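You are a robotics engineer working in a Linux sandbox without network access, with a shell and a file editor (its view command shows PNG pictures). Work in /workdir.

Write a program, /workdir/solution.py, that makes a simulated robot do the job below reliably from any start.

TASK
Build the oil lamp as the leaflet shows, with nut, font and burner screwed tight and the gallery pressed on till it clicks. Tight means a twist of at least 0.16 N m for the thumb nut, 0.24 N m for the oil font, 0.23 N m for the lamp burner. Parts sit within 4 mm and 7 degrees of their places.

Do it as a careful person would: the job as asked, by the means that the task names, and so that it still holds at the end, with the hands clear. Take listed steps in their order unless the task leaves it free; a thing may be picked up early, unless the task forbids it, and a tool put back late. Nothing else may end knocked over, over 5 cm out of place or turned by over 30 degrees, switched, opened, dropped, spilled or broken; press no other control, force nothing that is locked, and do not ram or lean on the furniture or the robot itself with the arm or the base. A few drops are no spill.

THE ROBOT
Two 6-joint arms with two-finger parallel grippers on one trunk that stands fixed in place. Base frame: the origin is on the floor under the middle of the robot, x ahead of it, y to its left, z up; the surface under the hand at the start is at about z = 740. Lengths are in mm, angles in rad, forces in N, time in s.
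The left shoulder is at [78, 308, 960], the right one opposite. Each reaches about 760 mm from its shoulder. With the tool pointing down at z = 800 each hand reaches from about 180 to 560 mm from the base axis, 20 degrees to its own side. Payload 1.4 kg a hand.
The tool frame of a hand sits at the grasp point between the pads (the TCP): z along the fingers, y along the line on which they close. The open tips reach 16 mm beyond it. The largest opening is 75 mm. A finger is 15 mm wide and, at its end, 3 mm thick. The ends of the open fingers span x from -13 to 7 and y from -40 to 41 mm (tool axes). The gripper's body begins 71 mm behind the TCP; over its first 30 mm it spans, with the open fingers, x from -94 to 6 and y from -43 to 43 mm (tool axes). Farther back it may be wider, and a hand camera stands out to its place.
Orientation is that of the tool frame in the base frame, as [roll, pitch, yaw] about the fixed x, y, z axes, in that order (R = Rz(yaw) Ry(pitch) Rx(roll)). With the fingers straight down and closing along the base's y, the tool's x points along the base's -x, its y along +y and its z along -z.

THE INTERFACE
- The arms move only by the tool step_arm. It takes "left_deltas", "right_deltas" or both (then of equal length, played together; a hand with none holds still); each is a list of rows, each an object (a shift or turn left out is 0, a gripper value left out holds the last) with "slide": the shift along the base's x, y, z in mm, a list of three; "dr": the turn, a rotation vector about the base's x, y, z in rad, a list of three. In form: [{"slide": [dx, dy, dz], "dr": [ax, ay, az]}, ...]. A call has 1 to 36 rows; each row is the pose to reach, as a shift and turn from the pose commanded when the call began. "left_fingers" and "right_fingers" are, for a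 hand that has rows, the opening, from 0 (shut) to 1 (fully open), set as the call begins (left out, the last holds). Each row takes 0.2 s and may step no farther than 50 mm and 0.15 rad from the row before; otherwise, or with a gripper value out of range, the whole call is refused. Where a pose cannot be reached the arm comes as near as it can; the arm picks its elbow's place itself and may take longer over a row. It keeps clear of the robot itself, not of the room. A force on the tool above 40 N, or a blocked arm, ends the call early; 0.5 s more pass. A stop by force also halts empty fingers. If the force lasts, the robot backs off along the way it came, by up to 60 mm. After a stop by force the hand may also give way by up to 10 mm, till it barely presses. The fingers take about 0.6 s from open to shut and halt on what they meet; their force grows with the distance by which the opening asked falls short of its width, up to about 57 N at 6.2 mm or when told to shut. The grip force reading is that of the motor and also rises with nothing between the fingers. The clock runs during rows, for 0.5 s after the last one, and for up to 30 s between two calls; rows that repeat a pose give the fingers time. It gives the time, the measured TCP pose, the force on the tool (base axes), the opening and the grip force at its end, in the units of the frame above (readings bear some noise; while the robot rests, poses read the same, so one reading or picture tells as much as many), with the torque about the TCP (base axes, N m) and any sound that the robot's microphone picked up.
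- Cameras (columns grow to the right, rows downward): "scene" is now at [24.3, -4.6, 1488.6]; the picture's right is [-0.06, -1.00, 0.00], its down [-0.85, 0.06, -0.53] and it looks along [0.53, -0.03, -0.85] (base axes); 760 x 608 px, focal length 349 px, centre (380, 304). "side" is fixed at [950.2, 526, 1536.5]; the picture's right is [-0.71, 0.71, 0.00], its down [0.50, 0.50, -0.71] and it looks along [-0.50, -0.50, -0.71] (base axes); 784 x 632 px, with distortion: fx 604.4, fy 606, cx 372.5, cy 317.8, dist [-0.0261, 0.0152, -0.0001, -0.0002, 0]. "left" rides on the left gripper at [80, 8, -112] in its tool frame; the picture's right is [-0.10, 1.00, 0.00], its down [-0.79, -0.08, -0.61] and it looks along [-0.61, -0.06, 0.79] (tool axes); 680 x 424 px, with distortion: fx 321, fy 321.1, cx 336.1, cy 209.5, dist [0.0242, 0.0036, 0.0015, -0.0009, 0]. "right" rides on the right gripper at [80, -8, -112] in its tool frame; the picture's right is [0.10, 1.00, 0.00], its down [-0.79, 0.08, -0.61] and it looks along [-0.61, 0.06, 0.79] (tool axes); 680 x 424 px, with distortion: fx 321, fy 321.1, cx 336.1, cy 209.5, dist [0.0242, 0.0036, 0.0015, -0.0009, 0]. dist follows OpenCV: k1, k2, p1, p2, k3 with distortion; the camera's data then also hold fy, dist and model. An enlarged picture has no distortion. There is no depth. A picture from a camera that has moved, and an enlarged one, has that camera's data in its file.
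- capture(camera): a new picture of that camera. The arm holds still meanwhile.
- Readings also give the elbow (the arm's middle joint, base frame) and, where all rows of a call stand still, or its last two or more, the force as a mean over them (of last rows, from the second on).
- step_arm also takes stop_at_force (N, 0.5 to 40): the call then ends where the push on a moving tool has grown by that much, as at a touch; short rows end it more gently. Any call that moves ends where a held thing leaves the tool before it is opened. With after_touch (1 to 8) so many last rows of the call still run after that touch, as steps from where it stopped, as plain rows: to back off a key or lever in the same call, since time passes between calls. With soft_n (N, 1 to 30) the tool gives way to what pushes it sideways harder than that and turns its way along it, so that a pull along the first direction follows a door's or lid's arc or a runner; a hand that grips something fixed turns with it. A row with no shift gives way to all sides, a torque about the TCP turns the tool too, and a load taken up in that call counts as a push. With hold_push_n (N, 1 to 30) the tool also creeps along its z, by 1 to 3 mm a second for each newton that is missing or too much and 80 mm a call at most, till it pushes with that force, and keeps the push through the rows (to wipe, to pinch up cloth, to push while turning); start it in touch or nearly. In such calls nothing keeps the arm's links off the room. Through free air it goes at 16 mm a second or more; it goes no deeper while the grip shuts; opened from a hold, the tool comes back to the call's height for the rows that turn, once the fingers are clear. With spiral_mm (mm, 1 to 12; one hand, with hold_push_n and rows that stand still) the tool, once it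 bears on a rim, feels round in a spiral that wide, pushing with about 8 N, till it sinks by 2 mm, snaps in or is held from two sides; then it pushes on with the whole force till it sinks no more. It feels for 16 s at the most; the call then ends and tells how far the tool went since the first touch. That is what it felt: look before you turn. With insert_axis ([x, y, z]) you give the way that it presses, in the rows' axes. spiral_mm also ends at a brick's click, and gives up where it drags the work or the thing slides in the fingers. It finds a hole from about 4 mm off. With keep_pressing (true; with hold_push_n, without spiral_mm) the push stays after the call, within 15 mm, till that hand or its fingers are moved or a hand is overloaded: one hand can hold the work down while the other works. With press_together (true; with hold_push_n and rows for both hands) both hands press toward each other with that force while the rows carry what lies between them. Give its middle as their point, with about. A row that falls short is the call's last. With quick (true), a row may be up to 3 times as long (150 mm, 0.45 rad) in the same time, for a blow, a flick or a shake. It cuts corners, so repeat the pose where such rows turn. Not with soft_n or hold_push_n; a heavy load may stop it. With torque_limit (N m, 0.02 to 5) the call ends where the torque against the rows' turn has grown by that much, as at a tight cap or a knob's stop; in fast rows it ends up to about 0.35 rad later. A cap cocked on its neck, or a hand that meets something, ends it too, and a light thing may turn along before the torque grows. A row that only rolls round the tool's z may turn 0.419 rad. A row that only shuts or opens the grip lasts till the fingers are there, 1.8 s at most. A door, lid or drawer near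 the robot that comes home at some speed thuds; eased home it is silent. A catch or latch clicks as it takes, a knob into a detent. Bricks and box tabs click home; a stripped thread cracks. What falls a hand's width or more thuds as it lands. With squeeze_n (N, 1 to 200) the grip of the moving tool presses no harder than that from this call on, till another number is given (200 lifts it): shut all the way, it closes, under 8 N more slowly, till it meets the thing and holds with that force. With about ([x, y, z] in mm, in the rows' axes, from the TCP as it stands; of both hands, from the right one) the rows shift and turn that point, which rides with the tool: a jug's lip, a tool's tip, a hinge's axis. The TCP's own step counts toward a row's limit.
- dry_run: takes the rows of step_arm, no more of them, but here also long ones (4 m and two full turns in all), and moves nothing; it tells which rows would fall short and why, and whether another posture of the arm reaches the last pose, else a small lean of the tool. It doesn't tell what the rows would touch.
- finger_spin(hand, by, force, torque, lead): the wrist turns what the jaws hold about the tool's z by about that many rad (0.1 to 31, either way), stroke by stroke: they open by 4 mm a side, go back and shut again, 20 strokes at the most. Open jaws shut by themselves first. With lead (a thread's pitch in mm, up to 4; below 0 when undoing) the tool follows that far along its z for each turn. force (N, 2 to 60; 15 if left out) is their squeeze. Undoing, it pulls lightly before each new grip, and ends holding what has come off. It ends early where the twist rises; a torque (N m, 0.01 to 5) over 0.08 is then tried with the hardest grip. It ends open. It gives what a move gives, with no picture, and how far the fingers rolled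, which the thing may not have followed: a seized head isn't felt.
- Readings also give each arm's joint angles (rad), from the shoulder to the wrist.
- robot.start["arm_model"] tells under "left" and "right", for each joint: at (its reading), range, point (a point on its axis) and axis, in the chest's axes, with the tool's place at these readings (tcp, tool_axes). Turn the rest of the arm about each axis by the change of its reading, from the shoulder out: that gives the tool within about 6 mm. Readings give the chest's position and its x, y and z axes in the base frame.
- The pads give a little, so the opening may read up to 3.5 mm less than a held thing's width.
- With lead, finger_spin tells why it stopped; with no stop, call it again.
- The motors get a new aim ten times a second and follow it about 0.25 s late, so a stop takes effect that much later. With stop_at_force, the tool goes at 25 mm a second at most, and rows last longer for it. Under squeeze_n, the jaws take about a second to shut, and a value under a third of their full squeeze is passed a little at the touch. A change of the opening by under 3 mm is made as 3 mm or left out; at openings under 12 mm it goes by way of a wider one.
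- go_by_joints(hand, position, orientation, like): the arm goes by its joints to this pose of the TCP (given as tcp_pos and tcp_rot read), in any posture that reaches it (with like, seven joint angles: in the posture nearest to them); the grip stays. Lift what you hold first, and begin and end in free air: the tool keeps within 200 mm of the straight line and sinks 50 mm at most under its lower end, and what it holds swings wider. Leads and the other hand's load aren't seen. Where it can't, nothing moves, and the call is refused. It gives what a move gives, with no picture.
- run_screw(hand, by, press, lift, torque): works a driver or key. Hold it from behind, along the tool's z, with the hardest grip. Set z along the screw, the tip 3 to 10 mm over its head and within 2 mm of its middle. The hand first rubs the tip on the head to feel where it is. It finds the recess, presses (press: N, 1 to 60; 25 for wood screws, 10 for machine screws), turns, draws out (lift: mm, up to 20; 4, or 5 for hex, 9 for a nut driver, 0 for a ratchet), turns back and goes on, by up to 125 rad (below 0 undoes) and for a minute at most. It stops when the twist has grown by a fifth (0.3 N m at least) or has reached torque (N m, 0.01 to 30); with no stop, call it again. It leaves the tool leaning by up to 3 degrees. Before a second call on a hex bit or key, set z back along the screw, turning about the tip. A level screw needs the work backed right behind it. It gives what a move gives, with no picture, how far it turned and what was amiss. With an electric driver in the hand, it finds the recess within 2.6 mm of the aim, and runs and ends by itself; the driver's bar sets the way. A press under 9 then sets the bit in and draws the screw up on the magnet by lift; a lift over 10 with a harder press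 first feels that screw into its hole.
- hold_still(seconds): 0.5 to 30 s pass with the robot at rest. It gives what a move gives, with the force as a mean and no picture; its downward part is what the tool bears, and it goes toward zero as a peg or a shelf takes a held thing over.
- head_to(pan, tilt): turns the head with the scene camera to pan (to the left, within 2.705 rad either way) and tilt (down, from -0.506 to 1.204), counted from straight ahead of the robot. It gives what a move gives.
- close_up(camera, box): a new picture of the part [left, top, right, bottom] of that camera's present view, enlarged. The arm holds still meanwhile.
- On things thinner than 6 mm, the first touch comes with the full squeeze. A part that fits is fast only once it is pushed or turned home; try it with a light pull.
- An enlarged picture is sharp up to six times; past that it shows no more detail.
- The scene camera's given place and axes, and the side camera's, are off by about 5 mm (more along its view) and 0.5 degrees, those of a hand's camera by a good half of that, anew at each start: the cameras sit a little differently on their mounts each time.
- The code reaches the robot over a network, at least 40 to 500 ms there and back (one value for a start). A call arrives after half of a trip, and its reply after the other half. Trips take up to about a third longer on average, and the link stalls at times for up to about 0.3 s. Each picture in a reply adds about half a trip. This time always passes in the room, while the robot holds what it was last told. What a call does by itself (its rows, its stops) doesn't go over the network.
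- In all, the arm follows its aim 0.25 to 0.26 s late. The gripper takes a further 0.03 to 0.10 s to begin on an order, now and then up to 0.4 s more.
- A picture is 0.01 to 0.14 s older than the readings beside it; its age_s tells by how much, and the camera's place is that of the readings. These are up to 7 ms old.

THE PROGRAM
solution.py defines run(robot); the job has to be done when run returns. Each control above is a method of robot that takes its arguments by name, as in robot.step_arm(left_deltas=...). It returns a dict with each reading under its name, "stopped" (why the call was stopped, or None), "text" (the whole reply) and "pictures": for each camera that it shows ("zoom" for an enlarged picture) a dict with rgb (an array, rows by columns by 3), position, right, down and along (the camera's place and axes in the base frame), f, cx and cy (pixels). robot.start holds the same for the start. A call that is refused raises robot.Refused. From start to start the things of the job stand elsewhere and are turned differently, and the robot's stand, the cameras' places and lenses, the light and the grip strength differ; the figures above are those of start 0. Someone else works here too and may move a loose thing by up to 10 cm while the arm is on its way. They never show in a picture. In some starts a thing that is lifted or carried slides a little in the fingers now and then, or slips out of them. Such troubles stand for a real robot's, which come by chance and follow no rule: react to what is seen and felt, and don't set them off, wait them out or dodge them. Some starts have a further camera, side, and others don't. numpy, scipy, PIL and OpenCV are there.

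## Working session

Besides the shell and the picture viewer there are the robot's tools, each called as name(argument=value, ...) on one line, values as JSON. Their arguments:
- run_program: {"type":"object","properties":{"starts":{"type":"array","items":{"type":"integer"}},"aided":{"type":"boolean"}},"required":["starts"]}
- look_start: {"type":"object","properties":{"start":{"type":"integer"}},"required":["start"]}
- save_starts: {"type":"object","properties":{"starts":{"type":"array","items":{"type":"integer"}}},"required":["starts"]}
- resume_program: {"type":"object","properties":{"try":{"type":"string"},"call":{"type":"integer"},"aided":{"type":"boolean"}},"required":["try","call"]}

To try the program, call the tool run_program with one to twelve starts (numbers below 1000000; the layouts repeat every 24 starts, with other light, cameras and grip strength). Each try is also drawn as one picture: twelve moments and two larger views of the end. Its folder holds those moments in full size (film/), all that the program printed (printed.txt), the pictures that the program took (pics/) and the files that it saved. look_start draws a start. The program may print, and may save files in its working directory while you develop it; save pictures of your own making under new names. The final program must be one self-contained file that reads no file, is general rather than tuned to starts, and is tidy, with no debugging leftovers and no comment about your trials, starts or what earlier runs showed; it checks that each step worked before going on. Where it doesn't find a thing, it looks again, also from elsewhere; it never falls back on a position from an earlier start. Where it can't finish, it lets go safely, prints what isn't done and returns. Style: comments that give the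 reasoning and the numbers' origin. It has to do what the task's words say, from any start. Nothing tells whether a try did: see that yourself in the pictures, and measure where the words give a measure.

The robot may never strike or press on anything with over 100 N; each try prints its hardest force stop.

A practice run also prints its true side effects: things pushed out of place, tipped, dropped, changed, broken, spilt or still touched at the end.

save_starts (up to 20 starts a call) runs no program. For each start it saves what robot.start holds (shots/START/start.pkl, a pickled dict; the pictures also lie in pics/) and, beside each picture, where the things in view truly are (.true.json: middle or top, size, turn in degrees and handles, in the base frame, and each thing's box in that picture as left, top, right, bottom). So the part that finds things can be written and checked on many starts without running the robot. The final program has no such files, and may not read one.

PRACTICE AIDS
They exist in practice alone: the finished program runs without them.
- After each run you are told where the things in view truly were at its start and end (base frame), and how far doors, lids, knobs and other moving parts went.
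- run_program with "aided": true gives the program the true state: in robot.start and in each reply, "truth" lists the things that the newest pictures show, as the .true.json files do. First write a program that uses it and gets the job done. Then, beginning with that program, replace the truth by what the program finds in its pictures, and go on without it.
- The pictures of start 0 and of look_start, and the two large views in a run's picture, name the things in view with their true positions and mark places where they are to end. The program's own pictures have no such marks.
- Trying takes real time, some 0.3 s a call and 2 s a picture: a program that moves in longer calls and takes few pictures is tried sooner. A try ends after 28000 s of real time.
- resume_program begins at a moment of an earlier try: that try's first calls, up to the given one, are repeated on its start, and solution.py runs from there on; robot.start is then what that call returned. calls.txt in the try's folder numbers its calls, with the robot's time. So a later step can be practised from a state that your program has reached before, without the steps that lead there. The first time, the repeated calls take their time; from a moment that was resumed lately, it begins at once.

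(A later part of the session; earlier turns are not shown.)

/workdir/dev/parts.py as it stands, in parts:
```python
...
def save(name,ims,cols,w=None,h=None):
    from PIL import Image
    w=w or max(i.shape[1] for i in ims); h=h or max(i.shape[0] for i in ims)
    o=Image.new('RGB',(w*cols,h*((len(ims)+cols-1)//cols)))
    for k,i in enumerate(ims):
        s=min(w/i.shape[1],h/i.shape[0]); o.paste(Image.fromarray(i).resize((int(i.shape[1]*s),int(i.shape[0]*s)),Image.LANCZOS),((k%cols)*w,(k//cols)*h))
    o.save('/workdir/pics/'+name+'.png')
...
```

run_program(starts=[145,146,148,152,155,156,159])

```text
start 145: the program ran to its end; ended at 1763 s after 1462 calls; force stops 0; side effects: none; picture: runs/044_start145/film.png
truly, at the start (base frame, mm): lamp base middle [466.0, 24.0, 824.0], turned -92.0 degrees; foot dome middle [392.0, 341.0, 750.0], turned 164.0 degrees; black ring middle [274.0, -213.0, 747.0], turned 14.0 degrees; lamp stem middle [487.0, 357.0, 759.0], turned -67.0 degrees; brass ring middle [270.0, 334.0, 746.0], turned 10.0 degrees; glass bead middle [410.0, -399.0, 752.0], turned -46.0 degrees; brass cup middle [358.0, -161.0, 747.0], turned -140.0 degrees; shade holder middle [579.0, -234.0, 753.0], turned -86.0 degrees; round wick middle [440.0, 231.0, 752.0], turned -9.0 degrees; flame spreader middle [610.0, 42.0, 754.0], turned -176.0 degrees; glass chimney middle [299.0, 63.0, 796.0], turned -67.0 degrees; lamp shade middle [694.0, 222.0, 778.0], turned 77.0 degrees; shade crown middle [451.0, -103.0, 749.0], turned -128.0 degrees; thumb nut middle [671.0, 398.0, 746.0], turned 7.0 degrees; oil font middle [440.0, 158.0, 776.0], turned 14.0 degrees; lamp burner middle [397.0, -304.0, 760.0], turned 132.0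 degrees
truly, at the end (base frame, mm): lamp base middle [414.0, 8.0, 824.0], turned -105.0 degrees; foot dome middle [414.0, 8.0, 770.0], turned 126.0 degrees; black ring middle [414.0, 8.0, 787.0], turned 34.0 degrees; lamp stem middle [414.0, 8.0, 813.0], turned -105.0 degrees; brass ring middle [415.0, 8.0, 838.0], turned 26.0 degrees; glass bead middle [414.0, 7.0, 856.0], turned 5.0 degrees; brass cup middle [414.0, 8.0, 875.0], turned -132.0 degrees; shade holder middle [414.0, 8.0, 959.0], turned -47.0 degrees; round wick middle [414.0, 8.0, 986.0], turned -37.0 degrees; flame spreader middle [414.0, 8.0, 999.0], turned 177.0 degrees; glass chimney middle [415.0, 9.0, 1038.0], turned -83.0 degrees; lamp shade middle [415.0, 8.0, 1002.0], turned 51.0 degrees; shade crown middle [415.0, 8.0, 1043.0], turned -110.0 degrees; thumb nut middle [414.0, 8.0, 889.0], turned -58.0 degrees; oil font middle [414.0, 8.0, 932.0], turned -2.0 degrees; lamp burner middle [409.0, 10.0, 979.0], turned 156.0 degrees
The dome is on.
The black ring is on.
The stem is on.
Trouble: the brass ring is not on the lamp.
The brass ring is on.
The bead is on.
The cup is on.
The nut is on.
The font is on.
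Trouble: the holder is not where it should be.
The holder is on.
The burner is on.
The wick is on.
The gallery is on.
The spreader is on.
The chimney is on.
The shade is on.
The crown is on.
The lamp is built.

start 146: the program ran to its end; ended at 1884 s after 1362 calls; force stops 0; side effects: none; picture: runs/044_start146/film.png
truly, at the start (base frame, mm): lamp base middle [545.0, 199.0, 824.0], turned 173.0 degrees; foot dome middle [391.0, 219.0, 750.0], turned -89.0 degrees; black ring middle [603.0, -79.0, 747.0], turned -171.0 degrees; lamp stem middle [372.0, 373.0, 759.0], turned 97.0 degrees; brass ring middle [495.0, 502.0, 746.0], turned -54.0 degrees; glass bead middle [355.0, -74.0, 752.0], turned 172.0 degrees; brass cup middle [414.0, -2.0, 747.0], turned -96.0 degrees; shade holder middle [621.0, -240.0, 753.0], turned 95.0 degrees; round wick middle [352.0, 438.0, 752.0], turned -118.0 degrees; flame spreader middle [535.0, 56.0, 754.0], turned -48.0 degrees; glass chimney middle [678.0, 100.0, 796.0], turned 108.0 degrees; lamp shade middle [617.0, 408.0, 778.0], turned 18.0 degrees; shade crown middle [306.0, -226.0, 749.0], turned -66.0 degrees; thumb nut middle [436.0, 467.0, 746.0], turned 0.0 degrees; oil font middle [376.0, 94.0, 776.0], turned 124.0 degrees; lamp burner middle [484.0, -53.0, 760.0], turned -86.0 degrees
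truly, at the end (base frame, mm): lamp base middle [380.0, 43.0, 824.0], turned 158.0 degrees; foot dome middle [380.0, 43.0, 770.0], turned -133.0 degrees; black ring middle [380.0, 43.0, 787.0], turned -147.0 degrees; lamp stem middle [380.0, 43.0, 813.0], turned 40.0 degrees; brass ring middle [380.0, 43.0, 838.0], turned -121.0 degrees; glass bead middle [380.0, 42.0, 856.0], turned -177.0 degrees; brass cup middle [380.0, 42.0, 875.0], turned -95.0 degrees; shade holder middle [380.0, 43.0, 959.0], turned -34.0 degrees; round wick middle [380.0, 43.0, 986.0], turned -176.0 degrees; flame spreader middle [380.0, 42.0, 999.0], turned -60.0 degrees; glass chimney middle [381.0, 42.0, 1038.0], turned 95.0 degrees; lamp shade middle [381.0, 42.0, 1002.0], turned -28.0 degrees; shade crown middle [382.0, 43.0, 1043.0], turned -34.0 degrees; thumb nut middle [380.0, 43.0, 889.0], turned -84.0 degrees; oil font middle [380.0, 43.0, 932.0], turned 124.0 degrees; lamp burner middle [379.0, 37.0, 979.0], turned -100.0 degrees
The dome is on.
The black ring is on.
The stem is on.
The brass ring is on.
The bead is on.
The cup is on.
The nut is on.
The font is on.
The holder is on.
The burner is on.
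The wick is on.
The gallery is on.
The spreader is on.
The chimney is on.
The shade is on.
The crown is on.
The lamp is built.

start 148: the program ran to its end; ended at 1894 s after 1440 calls; force stops 0; side effects: none; picture: runs/044_start148/film.png
truly, at the start (base frame, mm): lamp base middle [541.0, 111.0, 824.0], turned -172.0 degrees; foot dome middle [381.0, 343.0, 750.0], turned -178.0 degrees; black ring middle [614.0, -63.0, 747.0], turned 58.0 degrees; lamp stem middle [362.0, 509.0, 759.0], turned -30.0 degrees; brass ring middle [280.0, 77.0, 746.0], turned 40.0 degrees; glass bead middle [480.0, 252.0, 752.0], turned -21.0 degrees; brass cup middle [290.0, 203.0, 747.0], turned 29.0 degrees; shade holder middle [589.0, -193.0, 753.0], turned -83.0 degrees; round wick middle [437.0, 395.0, 752.0], turned 3.0 degrees; flame spreader middle [693.0, 116.0, 754.0], turned 129.0 degrees; glass chimney middle [521.0, 379.0, 796.0], turned -131.0 degrees; lamp shade middle [670.0, 494.0, 778.0], turned 92.0 degrees; shade crown middle [317.0, -280.0, 749.0], turned 56.0 degrees; thumb nut middle [367.0, 169.0, 746.0], turned 55.0 degrees; oil font middle [568.0, 254.0, 776.0], turned 106.0 degrees; lamp burner middle [372.0, 70.0, 760.0], turned 6.0 degrees
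truly, at the end (base frame, mm): lamp base middle [386.0, 4.0, 824.0], turned 162.0 degrees; foot dome middle [385.0, 4.0, 770.0], turned 130.0 degrees; black ring middle [386.0, 4.0, 787.0], turned 86.0 degrees; lamp stem middle [386.0, 4.0, 813.0], turned 110.0 degrees; brass ring middle [386.0, 4.0, 838.0], turned 21.0 degrees; glass bead middle [386.0, 4.0, 856.0], turned -60.0 degrees; brass cup middle [386.0, 4.0, 875.0], turned 12.0 degrees; shade holder middle [385.0, 4.0, 959.0], turned -63.0 degrees; round wick middle [386.0, 3.0, 986.0], turned -54.0 degrees; flame spreader middle [385.0, 4.0, 999.0], turned 90.0 degrees; glass chimney middle [386.0, 3.0, 1038.0], turned -161.0 degrees; lamp shade middle [387.0, 3.0, 1002.0], turned 30.0 degrees; shade crown middle [387.0, 3.0, 1043.0], turned 82.0 degrees; thumb nut middle [386.0, 4.0, 889.0], turned 13.0 degrees; oil font middle [386.0, 4.0, 932.0], turned 66.0 degrees; lamp burner middle [391.0, 4.0, 979.0], turned -1.0 degrees
The dome is on.
The black ring is on.
Trouble: the left arm stopped: stopped in row 11 (left hand): the held thing left the tool; the commanded pose is now the measured one.
The stem is on.
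The brass ring is on.
The bead is on.
The cup is on.
The nut is on.
The font is on.
The holder is on.
The burner is on.
The wick is on.
Trouble: the right arm stopped: stopped in row 6 (right hand): the held thing left the tool; the commanded pose is now the measured one.
The gallery is on.
The spreader is on.
Trouble: the chimney is not to be seen in the fingers.
The chimney is on.
The shade is on.
The crown is on.
The lamp is built.

start 152: the program ran to its end; ended at 1558 s after 1251 calls; force stops 0; side effects: none; picture: runs/044_start152/film.png
truly, at the start (base frame, mm): lamp base middle [426.0, 9.0, 824.0], turned -6.0 degrees; foot dome middle [630.0, 107.0, 750.0], turned 84.0 degrees; black ring middle [319.0, -160.0, 747.0], turned -172.0 degrees; lamp stem middle [475.0, 401.0, 759.0], turned 83.0 degrees; brass ring middle [274.0, -69.0, 746.0], turned -176.0 degrees; glass bead middle [326.0, -446.0, 752.0], turned -32.0 degrees; brass cup middle [549.0, -20.0, 747.0], turned 180.0 degrees; shade holder middle [598.0, -326.0, 753.0], turned -139.0 degrees; round wick middle [310.0, 319.0, 752.0], turned 125.0 degrees; flame spreader middle [627.0, -77.0, 754.0], turned 47.0 degrees; glass chimney middle [308.0, 59.0, 796.0], turned -40.0 degrees; lamp shade middle [691.0, 288.0, 778.0], turned 44.0 degrees; shade crown middle [453.0, -174.0, 749.0], turned -166.0 degrees; thumb nut middle [344.0, 138.0, 746.0], turned -148.0 degrees; oil font middle [484.0, 177.0, 776.0], turned -52.0 degrees; lamp burner middle [638.0, -15.0, 760.0], turned 70.0 degrees
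truly, at the end (base frame, mm): lamp base middle [426.0, 9.0, 824.0], turned -7.0 degrees; foot dome middle [426.0, 9.0, 770.0], turned 43.0 degrees; black ring middle [426.0, 10.0, 787.0], turned -167.0 degrees; lamp stem middle [426.0, 9.0, 813.0], turned 32.0 degrees; brass ring middle [427.0, 9.0, 838.0], turned -149.0 degrees; glass bead middle [426.0, 9.0, 856.0], turned 40.0 degrees; brass cup middle [426.0, 9.0, 875.0], turned 175.0 degrees; shade holder middle [426.0, 9.0, 959.0], turned 89.0 degrees; round wick middle [427.0, 9.0, 986.0], turned 41.0 degrees; flame spreader middle [426.0, 9.0, 999.0], turned 64.0 degrees; glass chimney middle [427.0, 9.0, 1038.0], turned -58.0 degrees; lamp shade middle [426.0, 9.0, 1002.0], turned 3.0 degrees; shade crown middle [426.0, 9.0, 1043.0], turned -151.0 degrees; thumb nut middle [426.0, 9.0, 889.0], turned -175.0 degrees; oil font middle [426.0, 9.0, 932.0], turned -81.0 degrees; lamp burner middle [428.0, 14.0, 979.0], turned 71.0 degrees
The dome is on.
The black ring is on.
The stem is on.
The brass ring is on.
The bead is on.
The cup is on.
The nut is on.
The font is on.
The holder is on.
The burner is on.
The wick is on.
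The gallery is on.
The spreader is on.
The chimney is on.
The shade is on.
The crown is on.
The lamp is built.

start 155: the program ran to its end; ended at 1565 s after 1272 calls; force stops 0; side effects: none; picture: runs/044_start155/film.png
truly, at the start (base frame, mm): lamp base middle [478.0, 40.0, 824.0], turned -90.0 degrees; foot dome middle [297.0, 212.0, 750.0], turned 155.0 degrees; black ring middle [385.0, -180.0, 747.0], turned 107.0 degrees; lamp stem middle [314.0, 322.0, 759.0], turned -78.0 degrees; brass ring middle [461.0, 300.0, 746.0], turned -129.0 degrees; glass bead middle [305.0, -126.0, 752.0], turned 94.0 degrees; brass cup middle [386.0, 208.0, 747.0], turned 22.0 degrees; shade holder middle [567.0, -358.0, 753.0], turned 130.0 degrees; round wick middle [551.0, 144.0, 752.0], turned 168.0 degrees; flame spreader middle [247.0, -48.0, 754.0], turned -145.0 degrees; glass chimney middle [372.0, 31.0, 796.0], turned -3.0 degrees; lamp shade middle [569.0, 281.0, 778.0], turned 13.0 degrees; shade crown middle [494.0, -204.0, 749.0], turned -110.0 degrees; thumb nut middle [506.0, 416.0, 746.0], turned 119.0 degrees; oil font middle [617.0, 26.0, 776.0], turned -49.0 degrees; lamp burner middle [358.0, -38.0, 760.0], turned -175.0 degrees
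truly, at the end (base frame, mm): lamp base middle [384.0, 6.0, 824.0], turned -105.0 degrees; foot dome middle [384.0, 6.0, 770.0], turned 129.0 degrees; black ring middle [384.0, 6.0, 787.0], turned 125.0 degrees; lamp stem middle [384.0, 6.0, 813.0], turned -171.0 degrees; brass ring middle [385.0, 6.0, 838.0], turned -178.0 degrees; glass bead middle [384.0, 6.0, 856.0], turned 113.0 degrees; brass cup middle [384.0, 6.0, 875.0], turned -4.0 degrees; shade holder middle [384.0, 7.0, 959.0], turned -156.0 degrees; round wick middle [384.0, 6.0, 986.0], turned 140.0 degrees; flame spreader middle [384.0, 6.0, 999.0], turned -172.0 degrees; glass chimney middle [385.0, 5.0, 1038.0], turned -7.0 degrees; lamp shade middle [384.0, 6.0, 1002.0], turned -35.0 degrees; shade crown middle [385.0, 6.0, 1043.0], turned -80.0 degrees; thumb nut middle [384.0, 6.0, 889.0], turned 44.0 degrees; oil font middle [384.0, 6.0, 932.0], turned -63.0 degrees; lamp burner middle [379.0, 6.0, 979.0], turned 177.0 degrees
The dome is on.
The black ring is on.
The stem is on.
The brass ring is on.
The bead is on.
The cup is on.
The nut is on.
The font is on.
The holder is on.
The burner is on.
The wick is on.
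The gallery is on.
The spreader is on.
The chimney is on.
The shade is on.
The crown is on.
The lamp is built.

start 156: the program ran to its end; ended at 1738 s after 1369 calls; force stops 0; side effects: none; picture: runs/044_start156/film.png
truly, at the start (base frame, mm): lamp base middle [596.0, 81.0, 824.0], turned 117.0 degrees; foot dome middle [393.0, 418.0, 750.0], turned 146.0 degrees; black ring middle [403.0, -254.0, 747.0], turned 30.0 degrees; lamp stem middle [423.0, 131.0, 759.0], turned 85.0 degrees; brass ring middle [279.0, 207.0, 746.0], turned 89.0 degrees; glass bead middle [357.0, 116.0, 752.0], turned 55.0 degrees; brass cup middle [358.0, -119.0, 747.0], turned 2.0 degrees; shade holder middle [582.0, -299.0, 753.0], turned 143.0 degrees; round wick middle [450.0, 256.0, 752.0], turned 127.0 degrees; flame spreader middle [314.0, -42.0, 754.0], turned 137.0 degrees; glass chimney middle [555.0, 237.0, 796.0], turned 107.0 degrees; lamp shade middle [644.0, 382.0, 778.0], turned -15.0 degrees; shade crown middle [327.0, -205.0, 749.0], turned -1.0 degrees; thumb nut middle [494.0, 336.0, 746.0], turned 17.0 degrees; oil font middle [404.0, -28.0, 776.0], turned 73.0 degrees; lamp burner middle [431.0, -170.0, 760.0], turned 179.0 degrees
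truly, at the end (base frame, mm): lamp base middle [403.0, 14.0, 824.0], turned 100.0 degrees; foot dome middle [403.0, 15.0, 770.0], turned 78.0 degrees; black ring middle [403.0, 14.0, 787.0], turned 69.0 degrees; lamp stem middle [402.0, 15.0, 813.0], turned 61.0 degrees; brass ring middle [403.0, 15.0, 838.0], turned 66.0 degrees; glass bead middle [402.0, 14.0, 856.0], turned 42.0 degrees; brass cup middle [403.0, 14.0, 875.0], turned 11.0 degrees; shade holder middle [403.0, 14.0, 959.0], turned -149.0 degrees; round wick middle [402.0, 14.0, 986.0], turned 90.0 degrees; flame spreader middle [403.0, 14.0, 999.0], turned 135.0 degrees; glass chimney middle [402.0, 14.0, 1038.0], turned 70.0 degrees; lamp shade middle [405.0, 15.0, 1002.0], turned -63.0 degrees; shade crown middle [405.0, 15.0, 1043.0], turned 30.0 degrees; thumb nut middle [403.0, 14.0, 889.0], turned -43.0 degrees; oil font middle [403.0, 14.0, 932.0], turned 72.0 degrees; lamp burner middle [397.0, 14.0, 979.0], turned -179.0 degrees
The dome is on.
The black ring is on.
The stem is on.
Trouble: the brass ring is not where it should be.
The brass ring is on.
The bead is on.
The cup is on.
The nut is on.
The font is on.
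The holder is on.
Trouble: the right arm stopped: stopped in row 7 (right hand): the held thing left the tool; the commanded pose is now the measured one.
Trouble: the right arm stopped: stopped in row 4 (right hand): the held thing left the tool; the commanded pose is now the measured one.
The burner is on.
The wick is on.
The gallery is on.
The spreader is on.
The chimney is on.
The shade is on.
The crown is on.
The lamp is built.

start 159: the program ran to its end; ended at 1665 s after 1259 calls; force stops 0; side effects: none; picture: runs/044_start159/film.png
truly, at the start (base frame, mm): lamp base middle [480.0, 190.0, 824.0], turned -90.0 degrees; foot dome middle [415.0, 635.0, 750.0], turned -133.0 degrees; black ring middle [542.0, -49.0, 747.0], turned 123.0 degrees; lamp stem middle [391.0, 341.0, 759.0], turned -164.0 degrees; brass ring middle [643.0, 314.0, 746.0], turned 150.0 degrees; glass bead middle [392.0, -4.0, 752.0], turned -95.0 degrees; brass cup middle [313.0, 194.0, 747.0], turned -118.0 degrees; shade holder middle [565.0, -190.0, 753.0], turned -31.0 degrees; round wick middle [586.0, 234.0, 752.0], turned 62.0 degrees; flame spreader middle [273.0, -74.0, 754.0], turned 58.0 degrees; glass chimney middle [663.0, 491.0, 796.0], turned -137.0 degrees; lamp shade middle [416.0, 476.0, 778.0], turned 79.0 degrees; shade crown middle [359.0, -145.0, 749.0], turned -47.0 degrees; thumb nut middle [289.0, 453.0, 746.0], turned 102.0 degrees; oil font middle [633.0, 114.0, 776.0], turned -60.0 degrees; lamp burner middle [395.0, -253.0, 760.0], turned 173.0 degrees
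truly, at the end (base frame, mm): lamp base middle [347.0, 45.0, 824.0], turned -125.0 degrees; foot dome middle [346.0, 45.0, 770.0], turned 136.0 degrees; black ring middle [347.0, 45.0, 787.0], turned 156.0 degrees; lamp stem middle [346.0, 44.0, 813.0], turned 138.0 degrees; brass ring middle [346.0, 45.0, 838.0], turned 102.0 degrees; glass bead middle [346.0, 45.0, 856.0], turned -86.0 degrees; brass cup middle [347.0, 45.0, 875.0], turned -130.0 degrees; shade holder middle [346.0, 45.0, 959.0], turned 44.0 degrees; round wick middle [346.0, 44.0, 986.0], turned 29.0 degrees; flame spreader middle [346.0, 45.0, 999.0], turned 55.0 degrees; glass chimney middle [346.0, 44.0, 1038.0], turned 176.0 degrees; lamp shade middle [347.0, 43.0, 1002.0], turned 22.0 degrees; shade crown middle [347.0, 43.0, 1043.0], turned -37.0 degrees; thumb nut middle [347.0, 45.0, 889.0], turned -18.0 degrees; oil font middle [347.0, 45.0, 932.0], turned -83.0 degrees; lamp burner middle [341.0, 44.0, 979.0], turned -168.0 degrees
The dome is on.
The black ring is on.
The stem is on.
The brass ring is on.
The bead is on.
The cup is on.
The nut is on.
The font is on.
The holder is on.
The burner is on.
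The wick is on.
The gallery is on.
The spreader is on.
Trouble: the chimney is not where it should be.
The chimney is on.
The shade is on.
The crown is on.
The lamp is built.
```

```bash
cd /workdir; md5sum solution.py lamp.py dev/lamp_044.py; ls runs | tail -8; ls runs/044_start145 runs/044_start145/film; head -5 runs/044_start145/calls.txt | cut -c1-300; grep -c . runs/044_start145/calls.txt; grep -il snap runs/044_*/*.txt; cat dev/sheet.py
```

```text
032ca51b6d331af51e8045b054ea38e5  solution.py
032ca51b6d331af51e8045b054ea38e5  lamp.py
032ca51b6d331af51e8045b054ea38e5  dev/lamp_044.py
043_start133
044_start145
044_start146
044_start148
044_start152
044_start155
044_start156
044_start159
runs/044_start145:
calls.txt
film
film.png
pics
printed.txt
solution.py

runs/044_start145/film:
00_0s.png
01_111s.png
02_232s.png
03_400s.png
04_537s.png
05_806s.png
06_1121s.png
07_1271s.png
08_1485s.png
09_1575s.png
10_1655s.png
11_1763s.png
1 0.8 s go_by_joints
2 3.6 s step_arm
3 4.3 s go_by_joints
4 7.1 s step_arm
5 8.2 s head_to
1462
import sys,glob,os
from PIL import Image, ImageDraw
run,a,b=sys.argv[1],int(sys.argv[2]),int(sys.argv[3]); cols=int(sys.argv[4]) if len(sys.argv)>4 else 4
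fs=sorted([f for f in glob.glob(f'/workdir/runs/{run}/pics/*.png') if a<=int(os.path.basename(f).split('_')[0])<=b], key=lambda f:int(os.path.basename(f).split('_')[0]))
W=1600//cols; H=int(W*.66)
im=Image.new('RGB',(W*cols,H*((len(fs)+cols-1)//cols)))
for k,f in enumerate(fs):
    p=Image.open(f).convert('RGB'); p.thumbnail((W,H)); ImageDraw.Draw(p).text((3,3),os.path.basename(f),fill=(255,0,0)); im.paste(p,(k%cols*W,k//cols*H))
im.save('/workdir/pics/sheet.png')
```

```bash
cd /workdir; python3 - <<'E'
from PIL import Image, ImageDraw
import glob,os
runs=sorted(glob.glob('runs/044_start*'))
W,H=400,400
im=Image.new('RGB',(W*4,H*4))
for k,r in enumerate(runs):
    fs=sorted(glob.glob(r+'/pics/*.png'),key=lambda f:int(os.path.basename(f).split('_')[0]))
    # last head picture and last side (hand) picture of the lamp
    sel=[fs[-1],fs[-3]]
    for j,f in enumerate(sel):
        p=Image.open(f).convert('RGB'); p.thumbnail((W,H)); ImageDraw.Draw(p).text((3,3),r[-3:]+' '+os.path.basename(f),fill=(255,0,0))
        i=2*k+j; im.paste(p,(i%4*W,i//4*H))
im.save('pics/ends044.png')
E
```

```text
(no output)
```

View /workdir/pics/ends044.png

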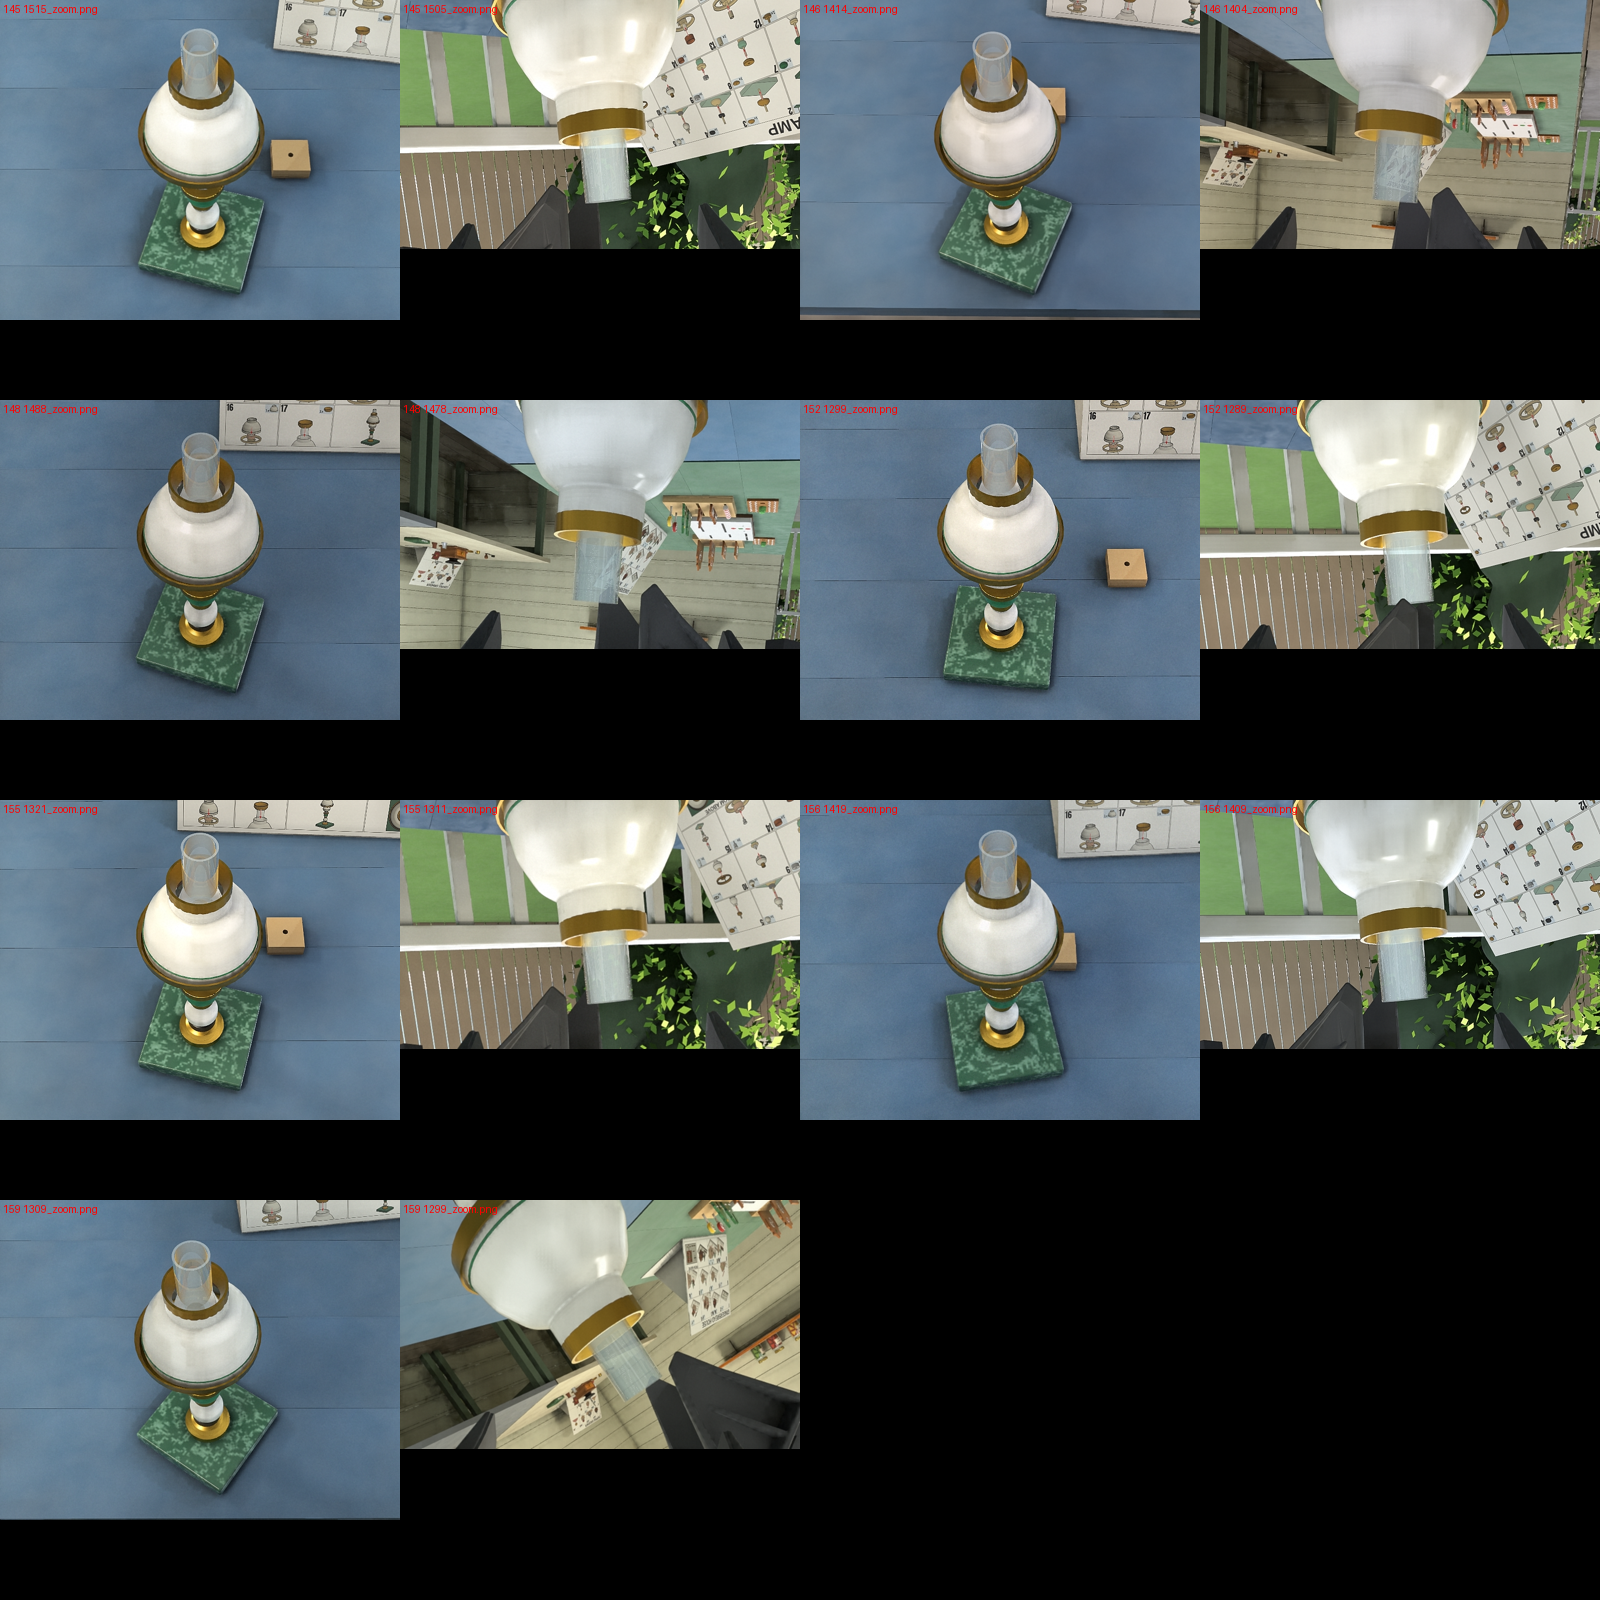

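```bash
cd /workdir; for s in 145 148 156 159; do echo == $s; python3 - <<E
import re
L=[l.split() for l in open('runs/044_start$s/calls.txt')]
# surveys: runs of >=6 close_ups in a row
out=[];run=0
for k,l in enumerate(L):
    if l[3]=='close_up': run+=1
    else:
        if run>=6: out.append((int(L[k-run][0]),L[k-run][1],run))
        run=0
print(out)
E
done; ls runs/044_start145/pics | grep png | sort -n | awk -F_ '$1>290 && $1<420' | tr '\n' ' '
```

```text
== 145
[(7, '9.6', 8), (79, '138.8', 8), (294, '380.2', 8), (913, '1134.5', 8)]
== 148
[(7, '9.2', 8), (74, '128.5', 8), (195, '253.9', 8), (1104, '1388.1', 8), (1245, '1578.0', 8), (1260, '1639.8', 8), (1295, '1676.7', 8)]
== 156
[(7, '9.5', 8), (95, '161.3', 8), (228, '315.8', 8), (853, '1100.8', 8), (899, '1167.7', 8)]
== 159
[(7, '10.1', 8), (93, '155.7', 8), (1131, '1459.2', 8)]
297_zoom.png 298_zoom.png 314_zoom.png 315_zoom.png 317_left.png 318_zoom.png 328_zoom.png 329_zoom.png 330_zoom.png 331_zoom.png 332_zoom.png 333_zoom.png 334_zoom.png 335_zoom.png 337_left.png 338_zoom.png 341_left.png 342_zoom.png 343_scene.png 346_right.png 350_zoom.png 357_zoom.png 358_scene.png 361_left.png 362_zoom.png 363_zoom.png 364_zoom.png 366_zoom.png 367_zoom.png 374_zoom.png 375_zoom.png 385_zoom.png 386_zoom.png 387_scene.png 390_right.png 392_zoom.png 396_zoom.png 398_scene.png 401_left.png 402_zoom.png 403_zoom.png 404_zoom.png 406_zoom.png 407_zoom.png 412_zoom.png 413_zoom.png 
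```

```bash
cd /workdir; python3 dev/sheet.py 044_start145 278 345 6; cp pics/sheet.png pics/s145.png; python3 dev/sheet.py 044_start148 1268 1335 6; cp pics/sheet.png pics/s148.png; ls runs/044_start148/pics | grep png | sort -n | awk -F_ '$1>1250 && $1<1360' | tr '\n' ' '
```

```text
1256_zoom.png 1257_zoom.png 1263_zoom.png 1264_zoom.png 1265_scene.png 1268_left.png 1270_zoom.png 1274_zoom.png 1276_scene.png 1279_right.png 1280_zoom.png 1291_zoom.png 1292_zoom.png 1293_zoom.png 1294_zoom.png 1295_zoom.png 1296_zoom.png 1297_zoom.png 1298_zoom.png 1300_left.png 1301_zoom.png 1304_left.png 1305_zoom.png 1307_zoom.png 1308_zoom.png 1309_zoom.png 1310_zoom.png 1311_zoom.png 1312_zoom.png 1313_zoom.png 1314_zoom.png 1315_scene.png 1317_left.png 1321_zoom.png 1330_zoom.png 1332_left.png 1333_zoom.png 1342_zoom.png 1343_zoom.png 1344_zoom.png 1345_zoom.png 1346_zoom.png 1347_zoom.png 1348_zoom.png 1349_zoom.png 1351_left.png 1352_zoom.png 1355_left.png 1356_zoom.png 1358_left.png 
```

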